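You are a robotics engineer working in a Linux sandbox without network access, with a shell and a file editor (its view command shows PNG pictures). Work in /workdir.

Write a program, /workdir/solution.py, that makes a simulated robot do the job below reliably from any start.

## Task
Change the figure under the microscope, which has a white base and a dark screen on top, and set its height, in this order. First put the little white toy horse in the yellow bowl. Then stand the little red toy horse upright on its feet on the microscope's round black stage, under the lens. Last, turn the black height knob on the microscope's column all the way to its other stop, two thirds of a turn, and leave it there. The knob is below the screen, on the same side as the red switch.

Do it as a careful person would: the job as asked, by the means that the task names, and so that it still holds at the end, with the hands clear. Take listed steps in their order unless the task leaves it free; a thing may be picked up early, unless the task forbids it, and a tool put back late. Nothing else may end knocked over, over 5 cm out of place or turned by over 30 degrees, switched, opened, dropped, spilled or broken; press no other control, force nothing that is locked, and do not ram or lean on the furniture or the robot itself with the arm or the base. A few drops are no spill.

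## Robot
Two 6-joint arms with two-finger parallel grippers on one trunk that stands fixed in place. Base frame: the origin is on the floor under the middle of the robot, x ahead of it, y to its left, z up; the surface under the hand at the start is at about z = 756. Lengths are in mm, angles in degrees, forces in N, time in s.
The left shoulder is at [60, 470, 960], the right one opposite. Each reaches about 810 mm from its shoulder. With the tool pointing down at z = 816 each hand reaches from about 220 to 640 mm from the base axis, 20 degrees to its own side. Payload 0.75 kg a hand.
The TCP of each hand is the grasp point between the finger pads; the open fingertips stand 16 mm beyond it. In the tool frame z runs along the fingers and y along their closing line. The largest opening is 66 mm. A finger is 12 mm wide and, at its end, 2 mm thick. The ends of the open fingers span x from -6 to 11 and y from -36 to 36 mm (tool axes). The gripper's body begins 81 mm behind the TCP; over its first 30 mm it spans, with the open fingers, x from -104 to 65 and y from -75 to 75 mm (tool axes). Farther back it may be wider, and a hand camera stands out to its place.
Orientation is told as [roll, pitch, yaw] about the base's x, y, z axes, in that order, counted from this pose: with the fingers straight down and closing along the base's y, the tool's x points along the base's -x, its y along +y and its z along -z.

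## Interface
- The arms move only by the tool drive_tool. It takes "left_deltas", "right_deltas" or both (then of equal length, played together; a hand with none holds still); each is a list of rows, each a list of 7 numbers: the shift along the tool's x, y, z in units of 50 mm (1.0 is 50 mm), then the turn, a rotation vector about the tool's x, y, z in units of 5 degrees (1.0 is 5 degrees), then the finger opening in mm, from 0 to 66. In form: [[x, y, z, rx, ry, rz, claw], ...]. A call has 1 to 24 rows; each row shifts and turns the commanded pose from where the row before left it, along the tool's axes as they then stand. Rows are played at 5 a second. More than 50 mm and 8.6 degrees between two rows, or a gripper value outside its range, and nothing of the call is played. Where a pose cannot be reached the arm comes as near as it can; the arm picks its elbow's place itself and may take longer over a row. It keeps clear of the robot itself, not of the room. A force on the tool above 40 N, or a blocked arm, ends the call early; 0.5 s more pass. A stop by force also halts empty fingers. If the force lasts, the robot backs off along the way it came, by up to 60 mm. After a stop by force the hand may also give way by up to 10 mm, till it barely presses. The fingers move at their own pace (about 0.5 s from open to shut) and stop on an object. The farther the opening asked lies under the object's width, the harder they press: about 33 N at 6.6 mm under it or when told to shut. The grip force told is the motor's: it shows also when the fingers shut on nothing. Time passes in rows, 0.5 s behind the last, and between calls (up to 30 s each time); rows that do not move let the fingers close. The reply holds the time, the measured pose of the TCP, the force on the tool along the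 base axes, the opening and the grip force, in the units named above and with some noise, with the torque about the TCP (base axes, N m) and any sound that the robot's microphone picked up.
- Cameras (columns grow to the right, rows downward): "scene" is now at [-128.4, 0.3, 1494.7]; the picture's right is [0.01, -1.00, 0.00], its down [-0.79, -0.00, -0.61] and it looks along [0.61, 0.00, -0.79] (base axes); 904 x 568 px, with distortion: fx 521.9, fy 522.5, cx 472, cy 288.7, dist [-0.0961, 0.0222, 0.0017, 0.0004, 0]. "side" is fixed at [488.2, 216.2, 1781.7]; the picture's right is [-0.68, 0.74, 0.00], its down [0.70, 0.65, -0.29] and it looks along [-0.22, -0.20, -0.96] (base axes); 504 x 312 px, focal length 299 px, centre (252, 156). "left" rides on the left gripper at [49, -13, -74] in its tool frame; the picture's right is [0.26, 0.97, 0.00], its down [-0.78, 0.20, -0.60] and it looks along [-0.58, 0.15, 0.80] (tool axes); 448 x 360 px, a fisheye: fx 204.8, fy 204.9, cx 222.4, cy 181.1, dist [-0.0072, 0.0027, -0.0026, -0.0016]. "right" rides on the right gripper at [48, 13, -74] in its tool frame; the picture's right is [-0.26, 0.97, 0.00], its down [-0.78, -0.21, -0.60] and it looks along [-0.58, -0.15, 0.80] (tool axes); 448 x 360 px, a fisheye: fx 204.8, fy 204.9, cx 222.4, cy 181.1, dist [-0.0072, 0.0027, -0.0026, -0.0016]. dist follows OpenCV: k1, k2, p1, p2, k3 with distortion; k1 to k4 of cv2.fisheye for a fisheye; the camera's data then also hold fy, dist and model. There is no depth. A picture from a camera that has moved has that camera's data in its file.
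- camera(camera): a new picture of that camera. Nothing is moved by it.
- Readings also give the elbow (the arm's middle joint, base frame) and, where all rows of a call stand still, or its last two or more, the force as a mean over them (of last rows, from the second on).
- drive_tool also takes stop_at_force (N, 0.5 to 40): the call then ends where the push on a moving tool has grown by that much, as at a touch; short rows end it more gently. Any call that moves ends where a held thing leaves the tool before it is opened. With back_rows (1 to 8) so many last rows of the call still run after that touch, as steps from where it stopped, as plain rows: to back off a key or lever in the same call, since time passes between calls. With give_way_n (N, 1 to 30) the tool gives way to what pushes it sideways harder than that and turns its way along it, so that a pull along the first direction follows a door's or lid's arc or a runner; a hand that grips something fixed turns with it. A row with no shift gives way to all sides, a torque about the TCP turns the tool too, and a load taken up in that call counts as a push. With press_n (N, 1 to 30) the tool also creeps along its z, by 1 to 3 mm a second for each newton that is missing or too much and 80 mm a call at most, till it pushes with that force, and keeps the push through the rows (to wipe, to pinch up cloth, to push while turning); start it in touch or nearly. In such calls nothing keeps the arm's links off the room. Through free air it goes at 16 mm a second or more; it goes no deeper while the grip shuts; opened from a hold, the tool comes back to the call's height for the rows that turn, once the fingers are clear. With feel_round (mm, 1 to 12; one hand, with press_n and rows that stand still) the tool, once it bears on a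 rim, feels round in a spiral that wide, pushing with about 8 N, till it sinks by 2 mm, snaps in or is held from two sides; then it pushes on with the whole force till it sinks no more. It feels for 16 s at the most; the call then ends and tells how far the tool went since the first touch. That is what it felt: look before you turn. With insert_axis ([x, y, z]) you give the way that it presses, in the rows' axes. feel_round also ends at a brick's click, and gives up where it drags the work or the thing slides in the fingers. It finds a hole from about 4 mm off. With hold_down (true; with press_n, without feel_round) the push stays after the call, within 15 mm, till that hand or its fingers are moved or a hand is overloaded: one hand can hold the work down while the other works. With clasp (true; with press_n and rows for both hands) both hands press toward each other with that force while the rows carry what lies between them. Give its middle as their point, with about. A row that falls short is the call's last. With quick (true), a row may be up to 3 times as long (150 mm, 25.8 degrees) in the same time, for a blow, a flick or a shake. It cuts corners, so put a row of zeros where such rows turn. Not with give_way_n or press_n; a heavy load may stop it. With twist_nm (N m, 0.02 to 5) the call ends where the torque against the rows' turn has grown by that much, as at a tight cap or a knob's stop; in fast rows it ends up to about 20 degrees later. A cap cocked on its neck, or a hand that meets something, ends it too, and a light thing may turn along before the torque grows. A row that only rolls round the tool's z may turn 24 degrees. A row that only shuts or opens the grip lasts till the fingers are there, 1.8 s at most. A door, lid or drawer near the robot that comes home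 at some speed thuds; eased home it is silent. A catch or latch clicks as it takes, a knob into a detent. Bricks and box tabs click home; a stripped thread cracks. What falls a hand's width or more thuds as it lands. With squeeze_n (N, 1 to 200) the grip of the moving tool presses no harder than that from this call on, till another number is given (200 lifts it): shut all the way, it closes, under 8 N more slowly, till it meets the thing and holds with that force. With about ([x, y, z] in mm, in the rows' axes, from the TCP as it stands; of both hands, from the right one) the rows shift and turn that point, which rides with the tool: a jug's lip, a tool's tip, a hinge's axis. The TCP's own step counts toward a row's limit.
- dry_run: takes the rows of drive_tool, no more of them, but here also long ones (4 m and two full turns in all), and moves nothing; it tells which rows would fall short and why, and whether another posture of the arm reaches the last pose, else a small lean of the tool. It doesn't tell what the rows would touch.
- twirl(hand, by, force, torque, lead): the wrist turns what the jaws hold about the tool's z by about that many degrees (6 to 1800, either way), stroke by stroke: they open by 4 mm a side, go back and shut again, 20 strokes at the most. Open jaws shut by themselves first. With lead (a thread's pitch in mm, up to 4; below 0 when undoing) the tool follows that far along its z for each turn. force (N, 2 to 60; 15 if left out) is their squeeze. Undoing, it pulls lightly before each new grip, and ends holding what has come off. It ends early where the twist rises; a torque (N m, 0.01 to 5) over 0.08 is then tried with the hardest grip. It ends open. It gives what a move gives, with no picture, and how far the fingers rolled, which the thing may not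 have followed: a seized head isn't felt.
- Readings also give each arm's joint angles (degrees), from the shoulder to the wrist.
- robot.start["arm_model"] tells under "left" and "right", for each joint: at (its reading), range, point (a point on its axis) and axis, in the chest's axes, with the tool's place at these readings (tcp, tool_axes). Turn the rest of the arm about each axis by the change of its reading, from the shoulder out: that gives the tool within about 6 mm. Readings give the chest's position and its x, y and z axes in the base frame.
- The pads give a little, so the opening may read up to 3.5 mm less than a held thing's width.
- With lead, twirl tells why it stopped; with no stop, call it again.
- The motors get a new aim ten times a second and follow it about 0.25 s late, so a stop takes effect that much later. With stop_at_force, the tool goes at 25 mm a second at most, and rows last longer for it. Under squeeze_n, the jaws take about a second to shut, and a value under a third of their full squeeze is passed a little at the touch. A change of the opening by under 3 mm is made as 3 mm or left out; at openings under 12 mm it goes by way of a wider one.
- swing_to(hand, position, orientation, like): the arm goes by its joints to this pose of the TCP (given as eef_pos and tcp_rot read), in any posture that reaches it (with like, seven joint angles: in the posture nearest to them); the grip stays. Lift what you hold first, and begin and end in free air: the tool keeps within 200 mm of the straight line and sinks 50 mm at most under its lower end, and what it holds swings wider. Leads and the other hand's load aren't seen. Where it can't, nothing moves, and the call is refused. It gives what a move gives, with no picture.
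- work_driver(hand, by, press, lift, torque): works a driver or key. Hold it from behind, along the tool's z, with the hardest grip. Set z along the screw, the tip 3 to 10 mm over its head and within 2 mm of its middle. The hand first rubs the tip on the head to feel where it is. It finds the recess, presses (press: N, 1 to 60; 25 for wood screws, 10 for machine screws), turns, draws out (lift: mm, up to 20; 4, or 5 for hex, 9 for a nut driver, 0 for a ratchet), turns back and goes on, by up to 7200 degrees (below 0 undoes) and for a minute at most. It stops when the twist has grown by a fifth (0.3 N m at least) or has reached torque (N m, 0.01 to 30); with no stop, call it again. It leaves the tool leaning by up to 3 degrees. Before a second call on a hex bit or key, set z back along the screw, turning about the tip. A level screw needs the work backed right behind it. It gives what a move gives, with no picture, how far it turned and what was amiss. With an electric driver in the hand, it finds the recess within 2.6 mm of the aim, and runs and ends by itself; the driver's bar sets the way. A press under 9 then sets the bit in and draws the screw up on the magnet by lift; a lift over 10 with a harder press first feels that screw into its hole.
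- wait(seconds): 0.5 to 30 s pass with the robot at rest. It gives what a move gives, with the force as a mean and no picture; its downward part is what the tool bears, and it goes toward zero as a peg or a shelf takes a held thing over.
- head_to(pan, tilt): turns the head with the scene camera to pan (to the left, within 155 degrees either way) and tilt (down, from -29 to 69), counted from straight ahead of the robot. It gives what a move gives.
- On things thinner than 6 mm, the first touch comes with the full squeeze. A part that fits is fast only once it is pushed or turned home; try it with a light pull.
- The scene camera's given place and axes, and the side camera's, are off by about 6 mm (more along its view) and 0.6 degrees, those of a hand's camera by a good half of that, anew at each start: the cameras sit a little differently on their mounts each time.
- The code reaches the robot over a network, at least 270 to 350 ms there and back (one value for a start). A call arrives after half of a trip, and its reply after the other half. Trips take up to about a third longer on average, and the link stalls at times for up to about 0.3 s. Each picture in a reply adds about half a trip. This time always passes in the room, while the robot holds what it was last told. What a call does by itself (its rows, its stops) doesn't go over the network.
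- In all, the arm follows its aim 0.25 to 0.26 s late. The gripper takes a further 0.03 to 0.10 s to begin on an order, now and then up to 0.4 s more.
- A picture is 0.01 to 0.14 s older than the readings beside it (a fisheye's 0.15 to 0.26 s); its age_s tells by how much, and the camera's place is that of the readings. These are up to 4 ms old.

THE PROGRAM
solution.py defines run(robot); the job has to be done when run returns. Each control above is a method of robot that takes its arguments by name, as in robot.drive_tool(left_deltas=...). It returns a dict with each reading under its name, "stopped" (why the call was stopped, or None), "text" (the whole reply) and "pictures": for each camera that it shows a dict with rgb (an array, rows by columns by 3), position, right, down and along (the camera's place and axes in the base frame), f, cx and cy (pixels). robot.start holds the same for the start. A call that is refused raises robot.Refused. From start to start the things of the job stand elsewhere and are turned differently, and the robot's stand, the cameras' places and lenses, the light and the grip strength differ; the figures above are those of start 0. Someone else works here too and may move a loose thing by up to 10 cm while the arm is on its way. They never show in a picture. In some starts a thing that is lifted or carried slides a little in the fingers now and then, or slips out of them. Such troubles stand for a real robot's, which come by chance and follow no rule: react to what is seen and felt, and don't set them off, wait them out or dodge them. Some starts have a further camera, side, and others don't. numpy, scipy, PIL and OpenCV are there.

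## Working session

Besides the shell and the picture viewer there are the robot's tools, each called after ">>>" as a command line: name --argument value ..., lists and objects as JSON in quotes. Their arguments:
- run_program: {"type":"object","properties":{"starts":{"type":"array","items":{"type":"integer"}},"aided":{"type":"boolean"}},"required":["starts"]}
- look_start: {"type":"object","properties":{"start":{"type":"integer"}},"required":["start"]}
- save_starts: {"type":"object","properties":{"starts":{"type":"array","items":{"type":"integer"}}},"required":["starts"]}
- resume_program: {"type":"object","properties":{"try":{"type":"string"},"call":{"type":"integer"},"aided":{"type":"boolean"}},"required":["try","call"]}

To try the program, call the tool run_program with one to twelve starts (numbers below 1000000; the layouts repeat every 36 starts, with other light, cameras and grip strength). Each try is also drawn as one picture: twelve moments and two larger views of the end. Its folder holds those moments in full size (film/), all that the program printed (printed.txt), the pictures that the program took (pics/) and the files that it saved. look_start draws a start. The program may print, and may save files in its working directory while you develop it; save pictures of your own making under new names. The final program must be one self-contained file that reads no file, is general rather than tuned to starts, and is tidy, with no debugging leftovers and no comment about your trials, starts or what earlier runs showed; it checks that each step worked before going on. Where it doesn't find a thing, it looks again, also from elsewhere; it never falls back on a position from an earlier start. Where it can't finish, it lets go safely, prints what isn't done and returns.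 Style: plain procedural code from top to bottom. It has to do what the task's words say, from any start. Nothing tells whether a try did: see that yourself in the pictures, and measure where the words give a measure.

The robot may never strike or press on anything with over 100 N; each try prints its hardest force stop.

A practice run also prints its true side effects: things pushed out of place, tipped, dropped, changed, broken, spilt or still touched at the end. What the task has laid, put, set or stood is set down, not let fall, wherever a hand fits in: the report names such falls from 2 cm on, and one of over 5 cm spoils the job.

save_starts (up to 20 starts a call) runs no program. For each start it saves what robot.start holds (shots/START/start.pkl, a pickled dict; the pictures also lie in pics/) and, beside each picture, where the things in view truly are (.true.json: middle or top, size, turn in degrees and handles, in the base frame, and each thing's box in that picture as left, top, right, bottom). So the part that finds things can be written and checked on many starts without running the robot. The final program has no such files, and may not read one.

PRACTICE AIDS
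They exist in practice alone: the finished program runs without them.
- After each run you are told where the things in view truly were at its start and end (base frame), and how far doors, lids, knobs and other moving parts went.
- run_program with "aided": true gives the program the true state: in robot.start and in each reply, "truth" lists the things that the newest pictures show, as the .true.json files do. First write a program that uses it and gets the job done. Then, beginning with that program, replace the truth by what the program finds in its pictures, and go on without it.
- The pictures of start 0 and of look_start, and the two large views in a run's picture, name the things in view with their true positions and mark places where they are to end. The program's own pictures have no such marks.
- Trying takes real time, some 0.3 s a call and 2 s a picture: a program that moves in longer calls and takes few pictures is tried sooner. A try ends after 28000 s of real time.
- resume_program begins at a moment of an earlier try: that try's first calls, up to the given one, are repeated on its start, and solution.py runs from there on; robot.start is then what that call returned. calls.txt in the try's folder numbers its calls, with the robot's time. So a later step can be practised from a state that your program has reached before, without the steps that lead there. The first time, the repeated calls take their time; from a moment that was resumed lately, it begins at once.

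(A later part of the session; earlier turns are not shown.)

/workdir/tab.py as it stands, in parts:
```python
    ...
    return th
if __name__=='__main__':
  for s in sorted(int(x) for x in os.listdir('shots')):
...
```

View /workdir/pics/m.png

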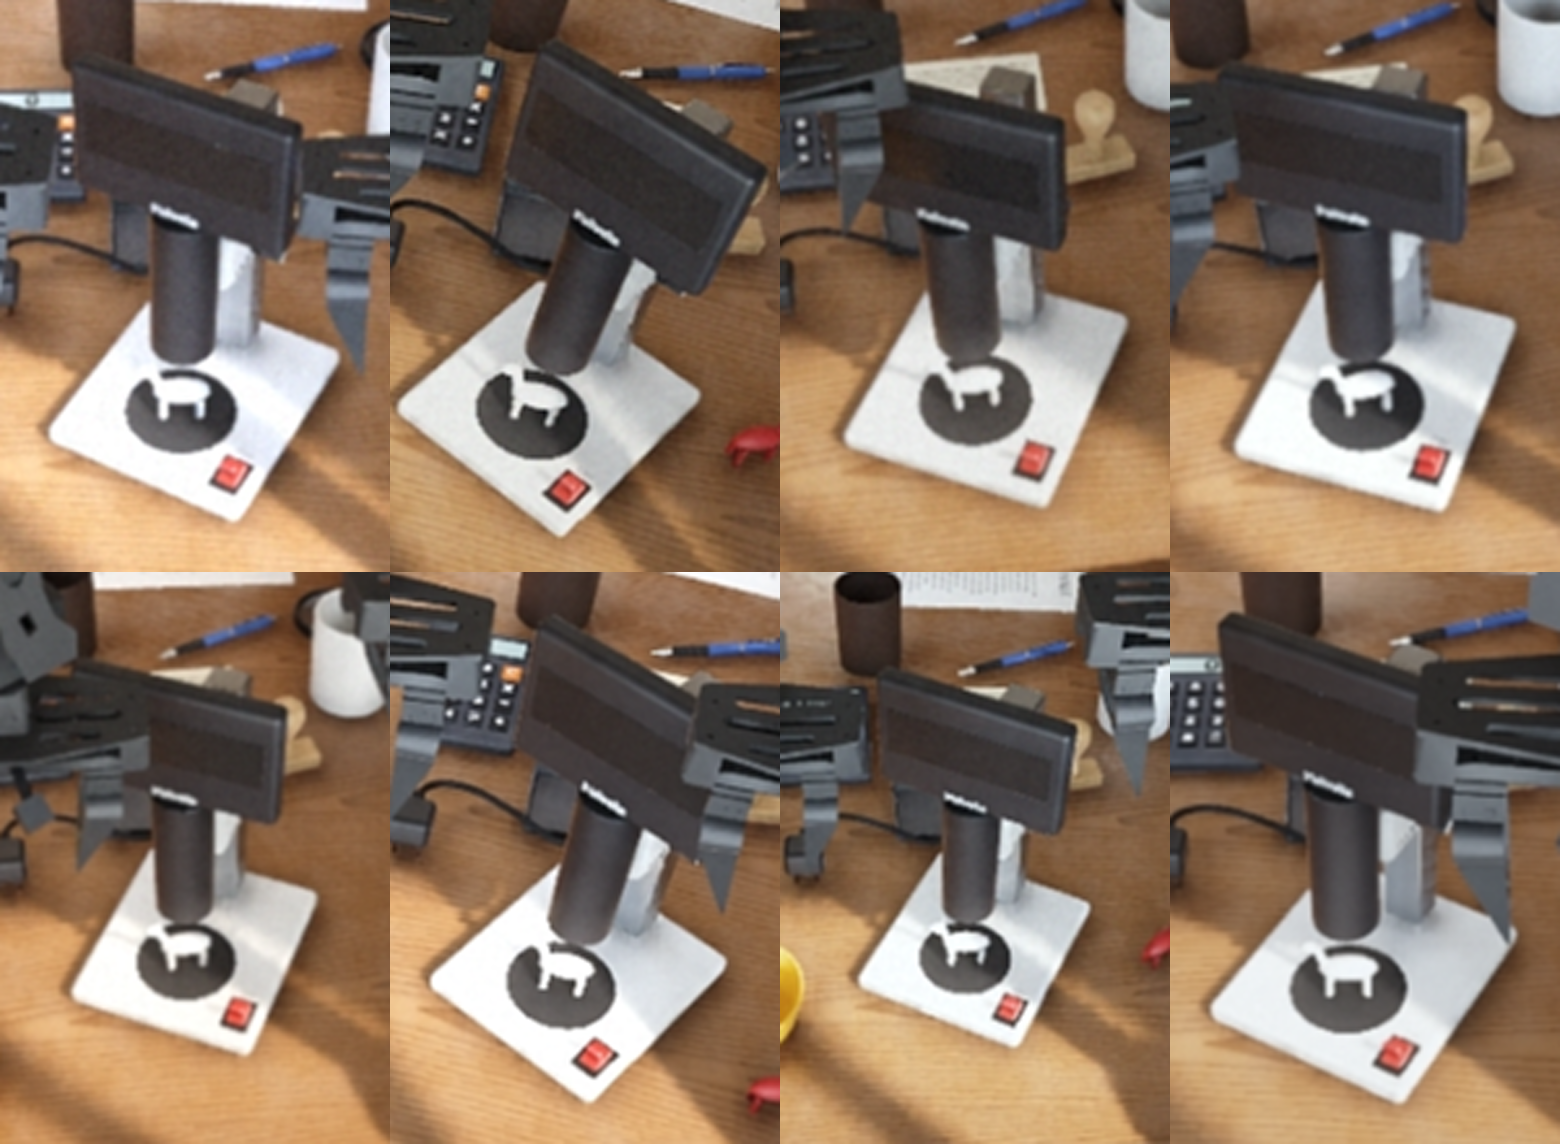

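```bash
mkdir -p /workdir/dev; cd /workdir/dev; cat > lib0.py <<'E'
import numpy as np, cv2, pickle, time
from scipy.spatial.transform import Rotation as Rot
R0=np.diag([-1.,1.,-1.])
def unit(v):
    v=np.asarray(v,float); return v/np.linalg.norm(v)
def rv(v): return Rot.from_rotvec(np.radians(v)).as_matrix()
def logr(R): return np.degrees(Rot.from_matrix(R).as_rotvec())
def rpy2R(r): return Rot.from_euler('xyz',r,degrees=True).as_matrix()@R0
def R2rpy(R): return Rot.from_matrix(R@R0).as_euler('xyz',degrees=True)
def aim(az,dip,roll=0):
    return rv([0,0,az])@rv([0,dip-90,0])@R0@rv([0,0,roll])
def pose(r,h): return np.array(r[h+'_eef_pos'],float),rpy2R(r[h+'_tcp_rot'])
def fk(start,h,q,full=False):
    m=start['arm_model'][h]; C=np.array(start['chest axes']).T; c=np.array(start['chest position'])
    R=C.copy(); t=c.copy(); P=[];A=[]
    for i in range(7):
        a=np.array(m['axis'][i]); p=np.array(m['point'][i])
        P.append(R@p+t); A.append(R@a)
        Ri=cv2.Rodrigues(a*np.radians(q[i]-m['at'][i]))[0]
        t=t+R@(p-Ri@p); R=R@Ri
    p=R@np.array(m['tcp'])+t; Rt=R@np.array(m['tool_axes']).T
    return (p,Rt,np.array(P),np.array(A)) if full else (p,Rt)
def ik(start,h,p,R,q0,n=60):
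    q=np.array(q0,float); rng=np.array(start['arm_model'][h]['range'])
    for _ in range(n):
        pp,RR,P,A=fk(start,h,q,True)
        e=np.r_[p-pp,200*np.radians(logr(R@RR.T))]
        if np.linalg.norm(e)<.05: break
        J=np.vstack([np.cross(A,pp-P).T,200*A.T])
        d=np.degrees(J.T@np.linalg.solve(J@J.T+25*np.eye(6),e))
        q=np.clip(q+d*min(1,20/max(abs(d).max(),1e-9)),rng[:,0],rng[:,1])
    return q,np.linalg.norm(e)
def camRt(c): return np.array([c['right'],c['down'],c['along']],float).T,np.array(c['position'],float)
def proj_cam(c,X):
    X=np.asarray(X,float); x,y,z=X[...,0],X[...,1],X[...,2]; d=c.get('dist',[0]*5)
    if c.get('model')=='fisheye':
        r=np.hypot(x,y)+1e-12; t=np.arctan2(r,z); t2=t*t
        s=t*(1+t2*(d[0]+t2*(d[1]+t2*(d[2]+t2*d[3]))))/r; u,v=x*s,y*s
    else:
        a,b=x/z,y/z; r2=a*a+b*b; k=1+r2*(d[0]+r2*(d[1]+r2*d[4]))
        u=a*k+2*d[2]*a*b+d[3]*(r2+2*a*a); v=b*k+d[2]*(r2+2*b*b)+2*d[3]*a*b
    return np.stack([c['f']*u+c['cx'],c.get('fy',c['f'])*v+c['cy']],-1)
def proj(c,P):
    R,t=camRt(c); return proj_cam(c,(np.asarray(P,float)-t)@R)
def rays(c,uv):
    uv=np.asarray(uv,float); K=np.array([[c['f'],0,c['cx']],[0,c.get('fy',c['f']),c['cy']],[0,0,1]]); d=np.array(c.get('dist',[0.]*5),float)
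    if c.get('model')=='fisheye':
        a=(uv.reshape(-1,2)-K[:2,2])/np.diag(K)[:2]; rd=np.linalg.norm(a,axis=1)+1e-12; t=rd.copy()
        for _ in range(8):
            t2=t*t; t=np.minimum(rd/(1+t2*(d[0]+t2*(d[1]+t2*(d[2]+t2*d[3])))),1.6)
        X=np.c_[a*(np.sin(t)/rd)[:,None],np.cos(t)]
    else:
        a=cv2.undistortPoints(uv.reshape(-1,1,2),K,d).reshape(-1,2); X=np.c_[a,np.ones(len(a))]; X/=np.linalg.norm(X,axis=1)[:,None]
    return (X@camRt(c)[0].T).reshape(uv.shape[:-1]+(3,))
def hit(c,uv,z):
    d=rays(c,uv); o=np.array(c['position'],float)
    return o+d*((z-o[2])/d[...,2])[...,None]
LOG=[]
def rec(tag,r,show=None):
    LOG.append((tag,r))
    if show:
        h=show
        print(tag,'t',r['time'],r[h+'_eef_pos'],r[h+'_tcp_rot'],'F',r[h+'_ft_force'],'M',r[h+'_moment'],'gap',r[h+'_finger_gap'],r[h+'_gripper_force'],'q',r[h+'_joint angles'],r['stopped'],list(r.get('pictures',{})))
    return r
def dump(): pickle.dump(LOG,open('log.pkl','wb'))
def rows_to(p0,Ra,p1,Rb,gap,step=25,turn=7,hold=0):
    w=logr(Ra.T@Rb); n=int(max(1,np.ceil(np.linalg.norm(p1-p0)/step),np.ceil(np.linalg.norm(w)/turn)))
    rows=[];R=Ra
    for i in range(n):
        rows.append([float(x) for x in np.r_[R.T@(p1-p0)/n/50,w/n/5,gap]]); R=R@rv(w/n)
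    return rows+[[0,0,0,0,0,0,gap]]*hold
E
cat > t0.py <<'E'
from lib0 import *
np.set_printoptions(precision=1,suppress=True,linewidth=200)
s=pickle.load(open('../shots/0/start.pkl','rb'))
for h in ('left','right'):
    print(fk(s,h,s[h+'_joint angles'])[0],s[h+'_eef_pos'])
    p,R,P,A=fk(s,h,np.zeros(7),True); print(p,R.round(3),P,A.round(3))
for h,p,a in [('left',[491,-27,800],(-90,30)),('left',[391,23,800],(-90,30)),('left',[491,-77,800],(-90,30)),('right',[491,-27,800],(60,30)),('right',[491,-27,800],(30,30)),('right',[491,-27,800],(0,30)),('right',[519,-89,908],(60,0)),('right',[347,-273,780],(11,30)),('right',[466,-240,780],(118,30))]:
    for q0 in ([50,13,0,80,0,80,50],[50,30,0,100,0,-30,0]):
        print(h,p,a,*ik(s,h,np.array(p,float),aim(*a),q0))
E
python t0.py; cd ..; python - <<'E'
import cv2,numpy as np
a=cv2.imread('shots/0/pics/000_scene.png')[20:270,230:700]
b=cv2.imread('shots/6/pics/000_scene.png')
cv2.imwrite('pics/m.png',np.vstack([cv2.resize(a,(904,481),interpolation=cv2.INTER_CUBIC),b]))
E
```

```text
[ 270.5  105.4 1082.2] [270.5, 105.5, 1082.2]
[ 119.1  470.  1759.8] [[ 1.  0. -0.]
 [-0.  1.  0.]
 [ 0. -0.  1.]] [[  59.7  470.   912. ]
 [  59.7  470.   960.1]
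 [  59.7  470.   960.1]
 [ 119.3  470.  1260.1]
 [ 119.2  470.  1460. ]
 [ 119.2  470.1 1560.1]
 [ 119.2  470.  1664.8]] [[ 0.  0. -1.]
 [-0.  1.  0.]
 [ 0.  0.  0.]
 [-0.  1.  0.]
 [ 0. -0. -1.]
 [-0.  1.  0.]
 [ 0. -0. -1.]]
[ 324.8 -141.1 1013.5] [325.0, -141.0, 1013.7]
[ 119.4 -469.9 1759.8] [[ 1. -0. -0.]
 [ 0.  1. -0.]
 [ 0. -0.  1.]] [[  60.1 -470.   912.1]
 [  60.1 -470.   960.1]
 [  60.1 -470.   960.1]
 [ 119.6 -470.  1260.1]
 [ 119.5 -469.9 1460.1]
 [ 119.5 -470.  1560.1]
 [ 119.5 -469.9 1664.8]] [[ 0.  0.  1.]
 [-0.  1.  0.]
 [ 0.  0.  0.]
 [-0.  1.  0.]
 [-0.  0.  1.]
 [-0.  1. -0.]
 [-0. -0.  1.]]
left [491, -27, 800] (-90, 30) [  36.9   59.     0.    64.    78.8   44.9 -108.2] 0.011016371573498225
left [491, -27, 800] (-90, 30) [  36.9   59.     0.    64.  -101.2  -44.9   71.8] 0.007682446862679825
left [391, 23, 800] (-90, 30) [  39.6   43.     0.    99.7  101.5   42.9 -136.8] 0.00016858152388928536
left [391, 23, 800] (-90, 30) [ 39.6  43.    0.   99.7 -78.5 -42.9  43.2] 0.00012281615403164563
left [491, -77, 800] (-90, 30) [ 41.   66.3   0.   48.5  71.7  43.5 -95.5] 0.005400007914716716
left [491, -77, 800] (-90, 30) [  41.    66.3    0.    48.5 -108.3  -43.5   84.5] 0.0018316430561428473
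right [491, -27, 800] (60, 30) [ 40.4  45.7   0.   93.5 -45.  -24.2  32.2] 0.0020062534269046513
right [491, -27, 800] (60, 30) [ 40.4  45.7   0.   93.5 -45.  -24.2  32.2] 0.00299626362328547
right [491, -27, 800] (30, 30) [  51.7   45.9    0.    93.  -130.8   25.1  144.9] 0.004769566639749358
right [491, -27, 800] (30, 30) [ 51.7  45.9   0.   93.   49.1 -25.1 -35.1] 0.007901847364376336
right [491, -27, 800] (0, 30) [ 59.8  54.2   0.   74.4 -80.9  49.2 116.9] 0.0007634515495431317
right [491, -27, 800] (0, 30) [ 59.8  54.2   0.   74.4  99.  -49.3 -63.1] 0.0018639273940888779
right [519, -89, 908] (60, 0) [ 30.1  40.2   0.  103.9 -35.4 -59.4  19.8] 0.0015831609075684528
right [519, -89, 908] (60, 0) [ 30.1  40.2   0.  103.9 -35.4 -59.4  19.8] 0.0011517092950552182
right [347, -273, 780] (11, 30) [  54.4   32.9    0.   149.3 -137.4   61.5  175. ] 23.216159429529
right [347, -273, 780] (11, 30) [ 54.4  32.9   0.  149.3  42.6 -61.6   1.7] 0.0038949862803782393
right [466, -240, 780] (118, 30) [   9.    54.     0.    80.1   55.8   81.6 -136.7] 0.0015621914077284104
right [466, -240, 780] (118, 30) [   9.    54.     0.    80.1 -124.2  -81.6   43.3] 0.007597491997789068
```

View /workdir/pics/m.png

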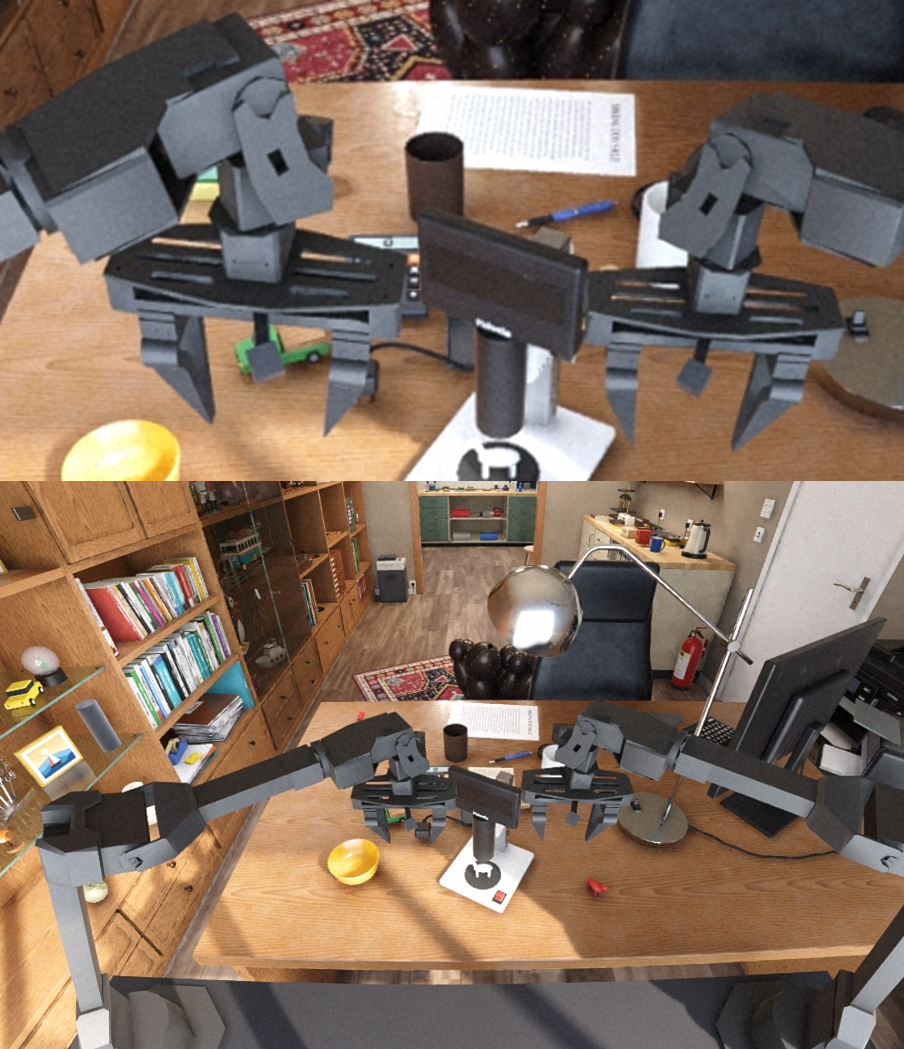

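```bash
cd /workdir/dev; cat > e1.py <<'E'
def run(robot):
    r=rec('start',robot.start)
    cmd={h:pose(r,h) for h in ('left','right')}
    def go(h,p,R,gap=66,tag='',**k):
        p=np.array(p,float); rows=rows_to(*cmd[h],p,R,gap)
        for i in range(0,len(rows),24):
            r=robot.drive_tool(**{h+'_deltas':rows[i:i+24]},**k)
        cmd[h]=(p,R); rec(tag,r,h); pm,Rm=pose(r,h); print('   err',(pm-p).round(1),logr(Rm@R.T).round(1)); return r
    def pic(c,tag): return rec(tag,robot.camera(camera=c))
    try:
        r=go('right',[260,-260,1050],R0,tag='a'); print(r['text'])
        for i in range(2): go('right',[260,-260,1050],R0,tag='hold')
        for i in range(1,5): go('right',[260+2*i,-260,1050],R0,tag='x+2')
        go('left',[260,260,1050],R0,tag='l')
        print(robot.dry_run(right_deltas=[[0,0,0,0,12,0,66]])['text'])
        p=np.array([330,-60,1100.]);R=aim(90,0)
        q,e=ik(robot.start,'right',p,R,[30,0,0,100,-60,-60,60]); print(q,e)
        r=rec('swing',robot.swing_to(hand='right',position=list(p),orientation=list(R2rpy(R)),like=list(q)),'right'); print(r['text']); cmd['right']=(p,R)
        pic('scene','s1'); pic('side','s1'); pic('left','s1')
        go('right',p,R,tag='hold')
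        go('right',p,aim(90,0,60),gap=20,tag='roll')
        pic('scene','s2'); pic('side','s2');pic('right','s2')
        go('right',p,aim(90,0,60),gap=0,tag='shut')
        r=pic('right','s3'); print(r['text'])
    finally: dump()
E
cat lib0.py e1.py > ../solution.py
```

```text
(no output)
```

>>> run_program --starts '[0]' --aided true

```text
start 0: the program ran to its end; ended at 23 s after 20 calls; force stops 0; side effects: none; picture: runs/003_start0/film.png
truly, at the start (base frame, mm): toy horse middle [491.0, -21.0, 795.0], turned 90.0 degrees; trinket bowl middle [477.0, 324.0, 782.0], turned -43.0 degrees; toy horse middle [347.0, -273.0, 779.0], turned 11.0 degrees; coin microscope stage top [491.0, -27.0, 772.0], turned -120.0 degrees; coin microscope focus dial middle [522.0, -83.0, 908.0], turned to 0.0 degrees (shut 0.0, open 240.0); coin microscope middle [512.0, -39.0, 901.0], turned -120.0 degrees; coin microscope lamp switch middle [430.0, -58.0, 777.0], turned to -0.0 degrees (shut 0.0, open 40.0); desk lamp arm middle [646.0, -134.0, 1292.0], turned to 0.1 degrees (shut -15.0, open 35.0); coin microscope plug middle [605.0, 110.0, 777.0], turned 89.0 degrees; coin microscope cord middle [648.0, 35.0, 770.0]
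truly, at the end (base frame, mm): toy horse middle [491.0, -21.0, 795.0], turned 90.0 degrees; trinket bowl middle [477.0, 324.0, 782.0], turned -43.0 degrees; toy horse middle [347.0, -273.0, 779.0], turned 11.0 degrees; coin microscope stage top [491.0, -27.0, 772.0], turned -120.0 degrees; coin microscope focus dial middle [522.0, -83.0, 908.0], turned to 0.0 degrees (shut 0.0, open 240.0); coin microscope middle [512.0, -39.0, 901.0], turned -120.0 degrees; coin microscope lamp switch middle [430.0, -58.0, 777.0], turned to -0.0 degrees (shut 0.0, open 40.0); desk lamp arm middle [646.0, -134.0, 1292.0], turned to 0.1 degrees (shut -15.0, open 35.0); coin microscope plug middle [605.0, 110.0, 777.0], turned 89.0 degrees
truly, parts that move: coin microscope focus dial turns from 0 (shut) to 240 (open) degrees: 0 at the start, 0 to 0 on the way, 0 at the end; coin microscope lamp switch turns from 0 (shut) to 40 (open) degrees: -0 at the start, -0 to -0 on the way, -0 at the end; desk lamp arm turns from -15 (shut) to 35 (open) degrees: 0.1 at the start, 0.1 to 0.1 on the way, 0.1 at the end
05.8, 0.0, 86.8, 45.8] None []
   err [-0.3  0.6 -2.7] [-0.3  0.2  0.1]
x+2 t 7.2 [264.6, -260.9, 1047.4] [-0.3, 0.2, 0.1] F [-0.8, 0.7, -5.6] M [0.12, -0.31, -0.02] gap 66.1 0.1 q [45.7, -12.2, 0.0, 105.8, 0.0, 86.9, 45.5] None []
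   err [-1.4 -0.9 -2.6] [-0.3  0.2  0.1]
x+2 t 8.3 [265.7, -261.8, 1048.3] [-0.3, 0.2, 0.1] F [-5.8, -4.3, -6.8] M [-0.12, -0.07, -0.03] gap 66.1 0.0 q [45.4, -12.2, 0.0, 105.7, 0.0, 87.0, 45.2] None []
   err [-2.3 -1.8 -1.7] [-0.3  0.2  0.1]
l t 10.5 [260.8, 258.0, 1048.6] [0.4, 0.5, -0.2] F [8.2, -10.4, 6.9] M [0.3, 0.17, 0.01] gap 66.1 0.1 q [46.5, -12.2, 0.0, 105.6, 0.1, 87.3, 46.2] None []
   err [ 0.8 -2.  -1.4] [ 0.4  0.5 -0.2]
every row is in reach
[ 37.89586468   4.84384223   0.         116.04564967 -68.24628263
 -58.14926167  52.8100832 ] 0.009530162277129663
swing t 14.9 [329.7, -59.2, 1098.2] [-4.6, -89.6, 94.6] F [-2.3, 0.9, 5.0] M [-0.11, 0.0, -0.32] gap 66.1 0.2 q [38.1, 4.9, 0.0, 116.0, -68.5, -57.7, 52.9] None []
time: 14.9
left_eef_pos: [260.7, 258.9, 1048.0]
left_tcp_rot: [0.4, 0.5, -0.2]
left_ft_force: [7.8, -10.5, 5.6]
left_moment: [0.28, 0.2, 0.04]
left_finger_gap: 66.1
left_gripper_force: 0.1
left_joint angles: [46.4, -12.3, 0.0, 105.8, 0.1, 87.3, 46.2]
left_elbow: [56.0, 474.1, 1266.0]
right_eef_pos: [329.7, -59.2, 1098.2]
right_tcp_rot: [-4.6, -89.6, 94.6]
right_ft_force: [-2.3, 0.9, 5.0]
right_moment: [-0.11, 0.0, -0.32]
right_finger_gap: 66.1
right_gripper_force: 0.2
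right_joint angles: [38.1, 4.9, 0.0, 116.0, -68.5, -57.7, 52.9]
right_elbow: [127.2, -418.0, 1254.0]
chest position: [-0.1, 0.0, 960.1]
chest axes: [[1.0, 0.0, 0.0], [0.0, 1.0, 0.0], [0.0, 0.0, 1.0]]
head pan, tilt: [0.3, 52.1]
hold t 17.4 [329.6, -59.0, 1097.6] [0.0, -89.6, 90.1] F [-2.9, 0.6, 3.2] M [-0.13, 0.06, -0.32] gap 66.1 0.0 q [38.0, 5.0, 0.0, 116.0, -68.6, -58.1, 52.9] None []
   err [-0.4  1.  -2.4] [-0.4 -0.   0.1]
roll t 20.0 [329.7, -59.6, 1096.8] [89.7, -30.3, 0.4] F [0.5, 1.9, 5.5] M [-0.21, -0.04, -0.27] gap 19.9 0.0 q [37.9, 5.2, 0.0, 116.0, -68.5, -58.3, 112.4] None []
   err [-0.3  0.4 -3.2] [-0.3 -0.3  0.2]
shut t 22.8 [329.6, -59.6, 1096.8] [89.7, -29.9, 0.4] F [-0.5, 3.0, 5.4] M [-0.24, -0.07, -0.24] gap 0.0 25.6 q [37.9, 5.2, 0.0, 116.0, -68.5, -58.3, 112.8] None []
   err [-0.4  0.4 -3.2] [-0.3  0.1  0.3]
taken
```

```bash
cd /workdir; ls -R runs/003_start0 | head -70 | tr '\n' ' '; head -40 runs/003_start0/printed.txt | cut -c1-220; cat runs/003_start0/calls.txt | cut -c1-150 | head -8; python - <<'E'
import pickle,cv2,numpy as np
L=pickle.load(open('runs/003_start0/log.pkl','rb'))
P=[(t,k,c) for t,r in L for k,c in r.get('pictures',{}).items() if t!='start']
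print([(t,k) for t,k,c in P])
im=[c['rgb'][...,::-1] for t,k,c in P]
rs=lambda a:cv2.resize(a,(600,420),interpolation=cv2.INTER_CUBIC)
cv2.imwrite('pics/m.png',np.vstack([np.hstack([rs(im[0][50:330,450:850]),rs(im[1][:210,100:400]),rs(im[2])]),np.hstack([rs(im[3][50:330,450:850]),rs(im[5]),rs(im[6])])]))
E
```

```text
runs/003_start0: calls.txt film film.png log.pkl pics printed.txt solution.py  runs/003_start0/film: 00_0s.png 01_0s.png 02_5s.png 03_5s.png 04_11s.png 05_11s.png 06_15s.png 07_15s.png 08_20s.png 09_20s.png 10_23s.png 11_23s.png  runs/003_start0/pics: 000_left.json 000_left.png 000_right.json 000_right.png 000_scene.json 000_scene.png 000_side.json 000_side.png 013_scene.json 013_scene.png 014_side.json 014_side.png 015_left.json 015_left.png 018_scene.json 018_scene.png 019_side.json 019_side.png 020_right.json 020_right.png 022_right.json 022_right.png a t 1.9 [262.3, -257.4, 1047.8] [-0.2, 0.1, 0.1] F [8.4, 9.8, 3.1] M [0.16, -0.29, -0.01] gap 66.1 0.1 q [46.5, -12.2, 0.0, 105.7, -0.1, 86.7, 46.3] None []
   err [ 2.3  2.6 -2.2] [-0.2  0.1  0.1]
time: 1.9
left_eef_pos: [270.6, 105.4, 1082.2]
left_tcp_rot: [0.7, 0.4, 0.0]
left_ft_force: [-1.2, 0.8, 0.0]
left_moment: [-0.1, -0.11, 0.02]
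left_finger_gap: 66.1
left_gripper_force: 0.0
left_joint angles: [60.0, 13.3, 0.0, 68.2, 0.0, 99.2, 59.9]
left_elbow: [124.2, 360.1, 1238.0]
right_eef_pos: [262.3, -257.4, 1047.8]
right_tcp_rot: [-0.2, 0.1, 0.1]
right_ft_force: [8.4, 9.8, 3.1]
right_moment: [0.16, -0.29, -0.01]
right_finger_gap: 66.1
right_gripper_force: 0.1
right_joint angles: [46.5, -12.2, 0.0, 105.7, -0.1, 86.7, 46.3]
right_elbow: [56.0, -473.9, 1266.1]
right joints allow a turn about the tool's z of: [120.0, -220.0]
chest position: [-0.1, 0.0, 960.1]
chest axes: [[1.0, 0.0, 0.0], [0.0, 1.0, 0.0], [0.0, 0.0, 1.0]]
head pan, tilt: [0.3, 52.1]
hold t 3.0 [262.1, -257.9, 1047.6] [-0.3, 0.1, 0.1] F [9.1, 10.6, 3.7] M [0.17, -0.31, 0.0] gap 66.1 0.0 q [46.4, -12.2, 0.0, 105.8, 0.0, 86.8, 46.3] None []
   err [ 2.1  2.1 -2.4] [-0.3  0.1  0.1]
hold t 4.0 [262.1, -257.9, 1047.6] [-0.3, 0.1, 0.1] F [9.9, 9.8, 3.3] M [0.17, -0.26, -0.03] gap 66.1 0.0 q [46.4, -12.2, 0.0, 105.8, 0.0, 86.8, 46.3] None []
   err [ 2.1  2.1 -2.4] [-0.3  0.1  0.1]
x+2 t 5.1 [262.6, -258.6, 1047.6] [-0.3, 0.2, 0.1] F [6.2, 7.7, 0.1] M [0.2, -0.3, -0.06] gap 66.1 0.0 q [46.2, -12.2, 0.0, 105.8, 0.0, 86.8, 46.1] None []
   err [ 0.6  1.4 -2.4] [-0.3  0.2  0.1]
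x+2 t 6.1 [263.7, -259.4, 1047.3] [-0.3, 0.2, 0.1] F [2.8, 3.8, -1.5] M [0.14, -0.26, -0.03] gap 66.1 0.1 q [46.0, -12.2, 0.0, 105.8, 0.0, 86.8, 45.8] None []
   err [-0.3  0.6 -2.7] [-0.3  0.2  0.1]
x+2 t 7.2 [264.6, -260.9, 1047.4] [-0.3, 0.2, 0.1] F [-0.8, 0.7, -5.6] M [0.12, -0.31, -0.02] gap 66.1 0.1 q [45.7, -12.2, 0.0, 105.8, 0.0, 86.9, 45.5] None []
   err [-1.4 -0.9 -2.6] [-0.3  0.2  0.1]
x+2 t 8.3 [265.7, -261.8, 1048.3] [-0.3, 0.2, 0.1] F [-5.8, -4.3, -6.8] M [-0.12, -0.07, -0.03] gap 66.1 0.0 q [45.4, -12.2, 0.0, 105.7, 0.0, 87.0, 45.2] None []
   err [-2.3 -1.8 -1.7] [-0.3  0.2  0.1]
l t 10.5 [260.8, 258.0, 1048.6] [0.4, 0.5, -0.2] F [8.2, -10.4, 6.9] M [0.3, 0.17, 0.01] gap 66.1 0.1 q [46.5, -12.2, 0.0, 105.6, 0.1, 87.3, 46.2] None []
   err [ 0.8 -2.  -1.4] [ 0.4  0.5 -0.2]
every row is in reach
[ 37.89586468   4.84384223   0.         116.04564967 -68.24628263
 -58.14926167  52.8100832 ] 0.009530162277129663
1 1.9 s drive_tool
2 3.0 s drive_tool
3 4.0 s drive_tool
4 5.1 s drive_tool
5 6.1 s drive_tool
6 7.2 s drive_tool
7 8.3 s drive_tool
8 10.5 s drive_tool
[('s1', 'scene'), ('s1', 'side'), ('s1', 'left'), ('s2', 'scene'), ('s2', 'side'), ('s2', 'right'), ('s3', 'right')]
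```

View /workdir/pics/m.png

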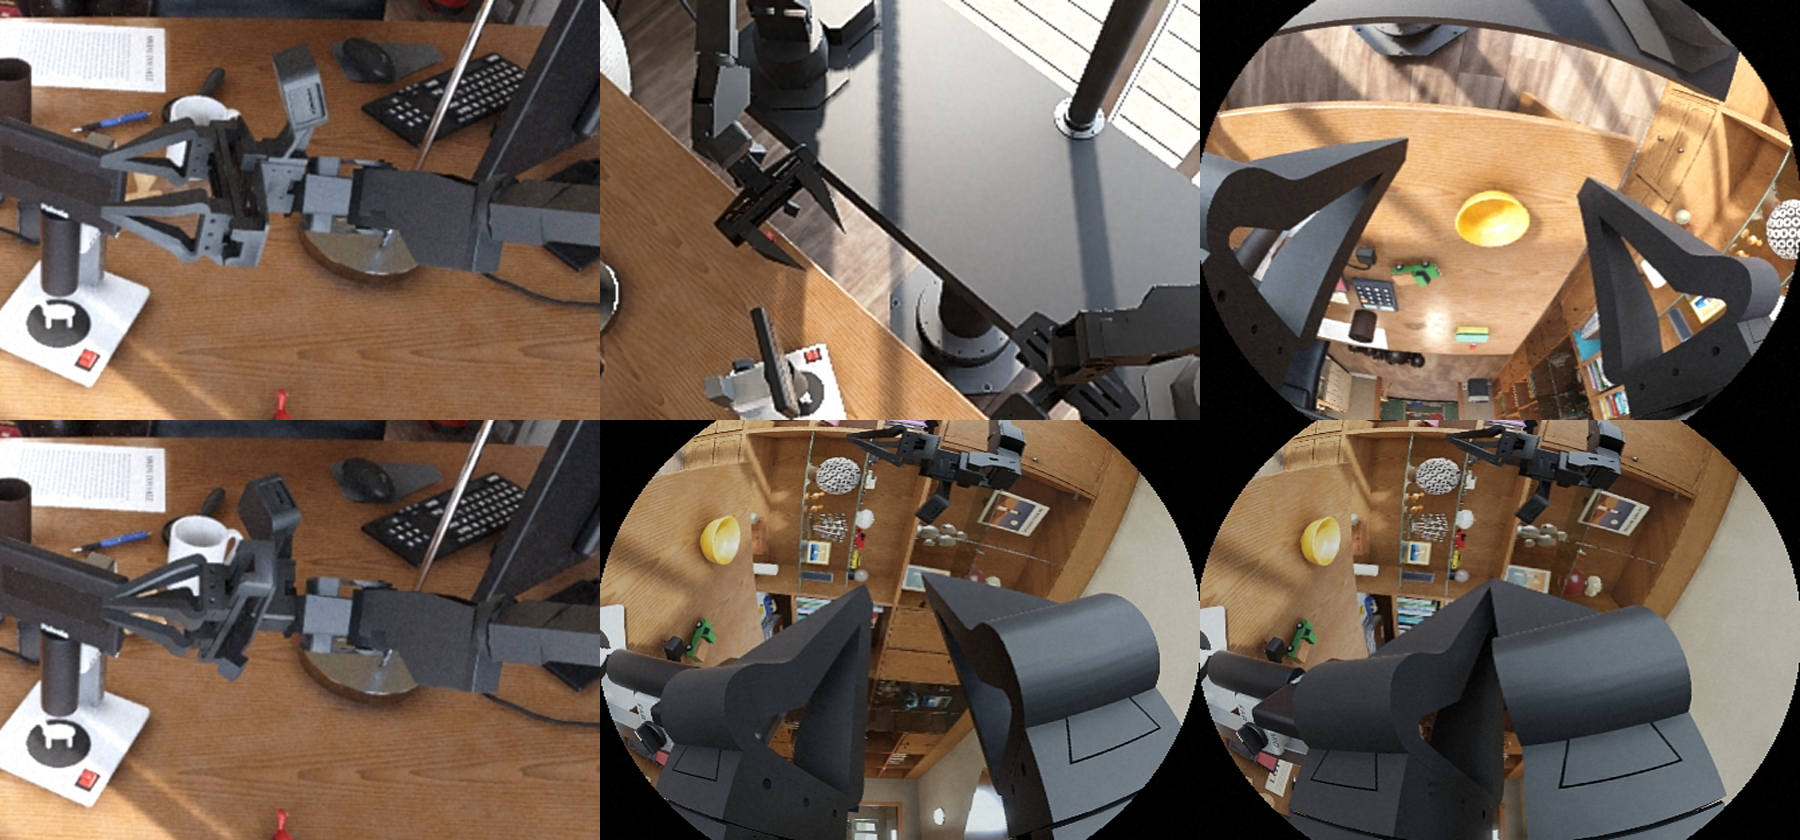

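```bash
cd /workdir/dev; cat >> lib0.py <<'E'
import warnings; warnings.filterwarnings('ignore')
class D:
    def __init__(s,robot):
        s.robot=robot; s.r=rec('start',robot.start); s.cmd={h:pose(s.r,h) for h in ('left','right')}; s.gap={'left':66,'right':66}
    def go(s,h,p,R,gap=None,tag='',step=25,turn=7,hold=0,**k):
        gap=s.gap[h] if gap is None else gap; s.gap[h]=gap
        p=np.array(p,float); rows=rows_to(*s.cmd[h],p,R,gap,step,turn,hold)
        for i in range(0,len(rows),24):
            r=s.robot.drive_tool(**{h+'_deltas':rows[i:i+24]},**k)
        s.cmd[h]=(p,R); s.r=rec(tag,r,h); pm,Rm=pose(r,h); print('   err',(pm-p).round(1),logr(Rm@R.T).round(1)); return r
    def pic(s,c,tag=''): return rec(tag,s.robot.camera(camera=c))
    def swing(s,h,p,R,q0=(40,40,0,100,0,-40,0),tag='swing'):
        p=np.array(p,float); q,e=ik(s.robot.start,h,p,R,q0); print('ik',q.round(),round(e,1))
        s.r=rec(tag,s.robot.swing_to(hand=h,position=list(p),orientation=list(R2rpy(R)),like=list(q)),h); s.cmd[h]=(p,R)
E
cat > e2.py <<'E'
def run(robot):
    d=D(robot)
    try:
        d.go('right',[300,-300,1000],R0); d.go('left',[300,260,1050],R0)
        rec('head',robot.head_to(pan=0,tilt=50)); d.pic('scene','sc')
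        H=np.array([347,-273,785.]); S=np.array([491,-27,800.])
        for az,dip,back in [(10,90,120),(10,90,40),(55,90,35),(100,90,35),(100,70,35),(100,50,35),(100,35,40),(70,35,40),(40,35,45),(11,35,50),(11,35,100)]:
            R=aim(az,dip); d.go('right',H-R[:,2]*back,R,hold=1); d.pic('right',f'h{az}_{dip}_{back}')
        d.go('right',[330,-270,880],aim(30,25))
        for az,dip,back,up in [(60,25,150,20),(60,25,80,10),(30,25,120,20),(0,25,120,20),(0,25,60,5),(-20,25,100,20)]:
            R=aim(az,dip); d.go('right',S-R[:,2]*back+[0,0,up],R,hold=1); d.pic('right',f'm{az}_{dip}_{back}')
        d.go('right',[380,-150,890],aim(30,20))
        K=np.array([519,-89,908.])
        for az,dip,back in [(60,10,130),(60,0,80),(60,0,40),(80,0,60),(80,20,80)]:
            R=aim(az,dip); d.go('right',K-R[:,2]*back,R,hold=1); d.pic('right',f'k{az}_{dip}_{back}')
        d.go('right',[400,-250,900],aim(60,20))
        for az,dip,back,up in [(-60,45,200,20),(-60,25,150,20),(-90,25,150,20),(-90,25,80,10),(-90,25,55,0),(-60,25,70,5)]:
            R=aim(az,dip); d.go('left',S-R[:,2]*back+[0,0,up],R,hold=1); d.pic('left',f'l{az}_{dip}_{back}')
        d.pic('scene','sc2')
    finally: dump()
E
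cat lib0.py e2.py > ../solution.py
cat > sheet.py <<'E'
import pickle,cv2,numpy as np,sys,glob
def load(run):
    f=glob.glob(f'/workdir/runs/{int(run):03d}_*/log.pkl')[0]
    return pickle.load(open(f,'rb'))
def pics(run): return [(t,k,c) for t,r in load(run) for k,c in r.get('pictures',{}).items() if t!='start']
def sheet(ims,cols=4,size=None,out='/workdir/pics/m.png',labels=None):
    size=size or ims[0].shape[1::-1]
    ims=[cv2.resize(np.ascontiguousarray(a),size,interpolation=cv2.INTER_CUBIC if a.shape[1]<size[0] else cv2.INTER_AREA) for a in ims]
    if labels:
        for a,l in zip(ims,labels): cv2.putText(a,str(l),(3,14),0,.5,(0,255,0),1)
    while len(ims)%cols: ims.append(np.zeros_like(ims[0]))
    cv2.imwrite(out,np.vstack([np.hstack(ims[i:i+cols]) for i in range(0,len(ims),cols)])[...,::-1])
if __name__=='__main__':
    P=pics(sys.argv[1]); idx=eval(sys.argv[2]) if len(sys.argv)>2 else range(len(P))
    sheet([P[i][2]['rgb'][::-1,::-1] if P[i][1] in('left','right') else P[i][2]['rgb'] for i in idx],size=(448,360),labels=[f'{i} {P[i][0]}' for i in idx])
E
```

```text
(no output)
```

>>> run_program --starts '[0]' --aided true

```text
start 0: the program ran to its end; ended at 77 s after 64 calls; force stops 1, the hardest at 40 N; side effects: scope was pushed out of place; scope is still touched; scope focus is still touched; picture: runs/004_start0/film.png
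truly, at the start (base frame, mm): toy horse middle [491.0, -21.0, 795.0], turned 90.0 degrees; trinket bowl middle [477.0, 324.0, 782.0], turned -43.0 degrees; toy horse middle [347.0, -273.0, 779.0], turned 11.0 degrees; coin microscope stage top [491.0, -27.0, 772.0], turned -120.0 degrees; coin microscope focus dial middle [522.0, -83.0, 908.0], turned to 0.0 degrees (shut 0.0, open 240.0); coin microscope middle [512.0, -39.0, 901.0], turned -120.0 degrees; coin microscope lamp switch middle [430.0, -58.0, 777.0], turned to -0.0 degrees (shut 0.0, open 40.0); desk lamp arm middle [646.0, -134.0, 1292.0], turned to 0.1 degrees (shut -15.0, open 35.0); coin microscope plug middle [605.0, 110.0, 777.0], turned 89.0 degrees; coin microscope cord middle [648.0, 35.0, 770.0]
truly, at the end (base frame, mm): toy horse middle [480.0, 13.0, 780.0], turned 111.0 degrees; trinket bowl middle [477.0, 324.0, 782.0], turned -43.0 degrees; toy horse middle [347.0, -273.0, 779.0], turned 11.0 degrees; coin microscope stage top [514.0, 18.0, 772.0], turned -109.0 degrees; coin microscope focus dial middle [555.0, -32.0, 908.0], turned to 2.2 degrees (shut 0.0, open 240.0); coin microscope lamp switch middle [461.0, -24.0, 777.0], turned to -0.0 degrees (shut 0.0, open 40.0); coin microscope middle [538.0, 9.0, 901.0], turned -109.0 degrees; coin microscope plug middle [594.0, 157.0, 776.0], turned 114.0 degrees; coin microscope cord middle [654.0, 106.0, 765.0]; model lorry middle [672.0, 202.0, 776.0], turned 112.0 degrees; rubber stamp middle [720.0, -150.0, 795.0], turned 100.0 degrees; ink pad middle [733.0, -34.0, 764.0], turned 90.0 degrees; calculator plus key middle [752.0, 62.0, 771.0], slid to -0.0 (shut 0.0, open 2.0); calculator equals key middle [752.0, 84.0, 771.0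], slid to -0.0 (shut 0.0, open 2.0); calculator point key middle [752.0, 106.0, 771.0], slid to -0.0 (shut 0.0, open 2.0); calculator zero key middle [752.0, 128.0, 771.0], slid to -0.0 (shut 0.0, open 2.0)
truly, parts that move: coin microscope focus dial turns from 0 (shut) to 240 (open) degrees: 0 at the start, 0 to 9.4 on the way, 2.2 at the end; coin microscope lamp switch turns from 0 (shut) to 40 (open) degrees: -0 at the start, -0 to -0 on the way, -0 at the end; desk lamp arm turns from -15 (shut) to 35 (open) degrees: 0.1 at the start, 0.1 to 0.1 on the way, 0.1 at the end; desk lamp switch turns from 0 (shut) to 40 (open) degrees: -0 at the start, -0 to -0 on the way, -0 at the end; calculator plus key slides from 0 (shut) to 2 (open) mm: -0 at the start, -0 to -0 on the way, -0 at the end; calculator equals key slides from 0 (shut) to 2 (open) mm: -0 at the start, -0 to -0 on the way, -0 at the end; calculator minus key slides from 0 (shut) to 2 (open) mm: -0 at the start, -0 to -0 on the way, -0 at the end; calculator point key slides from 0 (shut) to 2 (open) mm: -0 at the start, -0 to -0 on the way, -0 at the end
5.8 0.1 q [26.7, 70.5, 0.0, 37.4, 73.7, 95.0, -106.0] None []
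   err [ 14.3 149.5 -66.7] [-4.2  3.8 65.9]
 t 53.6 [460.7, -38.9, 864.6] [13.3, -79.0, 113.0] F [9.0, 1.1, 1.3] M [-0.06, 0.13, 0.24] gap 65.8 0.0 q [27.9, 70.7, 0.0, 39.0, 76.9, 94.5, -108.5] None []
   err [-18.3 119.4 -43.4] [-11.5   2.1  66.1]
 t 55.5 [435.9, -8.2, 851.1] [14.5, -79.4, 112.1] F [15.9, 5.6, -2.9] M [-0.02, 0.02, 0.15] gap 65.5 0.0 q [31.7, 70.9, 0.0, 41.8, 78.6, 90.7, -110.6] None []
   err [-63.1 115.4 -56.9] [-11.    2.2  66.4]
 t 57.2 [435.5, -6.9, 852.6] [18.2, -79.0, 108.4] F [-25.5, -18.7, 4.1] M [0.18, 0.12, -0.42] gap 65.8 0.0 q [31.8, 70.8, 0.0, 41.4, 78.3, 90.7, -109.3] None []
   err [-73.1 141.2 -55.4] [-11.3   1.   46.5]
 t 59.4 [438.4, -20.3, 845.5] [14.7, -59.4, 113.0] F [13.0, 4.8, -16.6] M [0.25, 0.63, 0.07] gap 66.1 0.1 q [32.9, 64.9, 0.0, 42.4, 59.7, 87.5, -100.0] None []
   err [-67.5 142.7 -89.9] [-11.5   5.2  46.2]
 t 61.0 [441.0, -24.4, 855.5] [11.2, -59.3, 115.3] F [-22.1, -15.2, 5.1] M [0.14, -0.2, -0.25] gap 65.8 0.1 q [32.4, 62.0, 0.0, 46.0, 59.6, 86.0, -101.9] stopped in row 2 (right hand): the force on the tool passed its limit at 40 N (the readings are from after the stop); the commanded pose is now the measured one []
   err [ 41.  225.6 -44.5] [-11.    5.5  65.2]
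 t 64.2 [416.6, 95.3, 956.9] [-0.7, -43.9, -59.9] F [-10.2, 8.0, 1.0] M [0.16, 0.26, -0.19] gap 66.1 0.1 q [41.3, 11.8, 0.0, 106.1, 34.9, 23.9, -46.3] None []
   err [-3.7 -0.2 -4.5] [ 0.7  1.  -0.4]
 t 66.7 [423.6, 87.5, 885.0] [-0.7, -64.7, -59.5] F [4.0, -3.8, 6.9] M [0.36, 0.12, 0.04] gap 66.1 0.0 q [39.5, 23.8, 0.0, 119.5, 142.7, 32.0, -156.1] None []
   err [ 0.6 -3.2  1.6] [ 0.1  0.4 -0.1]
 t 69.2 [488.5, 107.5, 879.3] [-1.2, -64.4, -88.9] F [-17.3, 5.3, 3.8] M [0.15, -0.11, 0.35] gap 66.1 0.0 q [23.0, 38.9, 0.0, 90.6, 82.4, 56.9, -121.4] None []
   err [-2.5 -1.4 -4.1] [0.6 0.5 0. ]
 t 71.4 [500.0, 59.0, 840.9] [-1.5, -64.2, -87.2] F [-17.2, 22.6, 9.5] M [-0.2, -0.05, -0.11] gap 65.5 0.1 q [27.9, 47.7, 0.0, 81.7, 85.7, 52.1, -120.4] None []
   err [ 9.  13.5 -2.9] [0.8 0.7 1.4]
 t 73.3 [498.6, 34.7, 818.7] [-2.3, -64.2, -86.6] F [-18.2, 23.6, 9.2] M [-0.63, -0.1, 0.08] gap 65.1 0.0 q [30.4, 52.3, 0.0, 77.2, 87.1, 50.4, -120.0] None []
   err [ 7.6 11.9 -4.5] [0.8 1.  1.3]
 t 75.9 [458.1, 29.8, 812.3] [-1.5, -63.0, -58.7] F [11.7, -8.8, -11.5] M [-0.29, -0.1, -0.15] gap 66.1 0.1 q [42.7, 41.6, 0.0, 102.0, 146.9, 29.6, -158.0] None []
   err [ -1.2   1.9 -22.3] [ 1.4  1.6 -0. ]
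```

```bash
cd /workdir/dev; grep -v err ../runs/004_start0/printed.txt | sed 's/ M \[[^]]*\]//; s/gap [0-9. ]*//' | cut -c1-200 | head -22; python sheet.py 4 "range(1,17)"
```

```text
 t 2.2 [301.2, -298.9, 998.2] [-0.4, 0.6, 0.1] F [10.7, 8.1, 2.8] q [35.4, -10.1, 0.0, 113.2, 0.0, 77.7, 35.3] None []
 t 4.4 [300.6, 257.2, 1048.4] [0.4, 0.6, 0.0] F [10.9, -9.8, 7.3] q [41.4, -6.7, 0.0, 99.9, 0.1, 87.5, 41.3] None []
 t 8.3 [344.1, -273.9, 907.8] [0.4, 0.2, 9.8] F [-10.0, -8.1, 0.8] q [34.3, 4.6, 0.0, 114.6, 0.5, 60.9, 24.2] None []
 t 10.7 [348.8, -271.2, 831.5] [0.6, -0.6, 9.9] F [2.9, 1.2, 6.1] q [34.4, 13.8, 0.0, 119.5, 0.5, 45.9, 24.0] None []
 t 13.7 [348.6, -270.6, 826.0] [0.0, -0.8, 55.1] F [-0.4, -0.4, 4.8] q [34.5, 14.6, 0.0, 119.7, 0.3, 45.0, -20.9] None []
 t 16.8 [347.8, -271.0, 824.7] [-0.3, -0.4, 99.9] F [-2.6, -1.4, 4.6] q [34.6, 14.8, 0.0, 119.7, 0.3, 45.0, -65.6] None []
 t 19.1 [348.4, -282.5, 816.6] [0.4, -20.3, 100.0] F [9.6, 4.6, -2.6] q [21.6, 14.7, 0.0, 125.7, 31.8, 40.3, -103.1] None []
 t 21.2 [353.8, -291.9, 817.0] [-1.1, -40.3, 100.9] F [2.9, 1.5, 4.6] q [9.1, 19.7, 0.0, 127.8, 57.6, 49.9, -136.8] None []
 t 23.3 [350.6, -301.8, 811.6] [-0.3, -55.5, 100.3] F [-10.2, 1.7, 6.6] q [1.1, 27.9, 0.0, 127.2, 66.5, 62.6, -152.4] None []
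 t 25.9 [335.3, -301.3, 805.9] [2.0, -55.6, 68.3] F [8.7, -1.9, -14.2] q [3.4, 22.5, 0.0, 147.6, 105.8, 52.3, -167.1] None []
 t 28.1 [326.5, -297.0, 809.4] [2.1, -54.7, 50.4] F [6.7, 0.7, -15.4] q [14.3, 19.0, 0.0, 157.2, 139.6, 51.8, -175.6] None []
 t 29.8 [325.9, -295.7, 811.4] [2.7, -54.5, 47.3] F [7.1, 0.0, -17.1] q [16.6, 18.1, 0.0, 158.1, 144.4, 51.4, -175.4] None []
 t 31.9 [299.8, -325.7, 842.2] [2.9, -54.8, 47.1] F [8.5, 2.3, -15.3] q [7.5, 5.4, 0.0, 165.0, 131.3, 48.1, -169.1] None []
 t 34.1 [336.7, -275.8, 881.9] [2.4, -65.0, 65.6] F [-8.4, -1.6, 6.6] q [7.1, 9.0, 0.0, 150.4, 108.2, 56.7, -157.2] None []
 t 36.5 [332.8, -120.1, 887.7] [2.0, -65.4, 96.0] F [-11.2, -6.1, 4.1] q [29.7, 22.4, 0.0, 122.1, 91.9, 57.8, -139.4] None []
 t 38.7 [323.2, -57.1, 848.3] [1.9, -65.5, 96.4] F [-8.8, -8.4, 5.2] q [38.8, 31.9, 0.0, 115.2, 101.5, 53.2, -143.3] None []
 t 41.3 [275.2, -85.6, 866.4] [3.1, -64.1, 65.4] F [6.8, 6.6, -12.5] q [55.3, 17.2, 0.0, 139.6, 161.6, 41.7, -170.6] None []
 t 43.4 [268.2, -80.1, 867.0] [5.6, -63.8, 57.7] F [6.2, 9.6, -13.3] q [60.5, 16.8, 0.0, 139.8, 175.1, 40.5, -175.1] None []
 t 45.5 [291.7, -34.3, 836.1] [5.4, -64.4, 58.3] F [-4.4, -8.3, 7.4] q [60.8, 28.0, 0.0, 128.5, 175.2, 41.0, -175.4] None []
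 t 47.2 [291.7, -34.2, 836.1] [5.4, -64.4, 58.3] F [-5.1, -8.9, 8.1] q [60.8, 28.0, 0.0, 128.4, 175.2, 41.0, -175.4] None []
 t 50.4 [439.9, -74.9, 856.3] [6.1, -71.8, 107.1] F [-17.4, -7.3, 5.7] q [25.9, 50.8, 0.0, 77.3, 76.9, 77.1, -124.2] None []
 t 51.8 [469.3, -50.4, 863.9] [15.6, -75.7, 110.7] F [-30.3, -17.5, 2.6] q [26.7, 70.5, 0.0, 37.4, 73.7, 95.0, -106.0] None []
```

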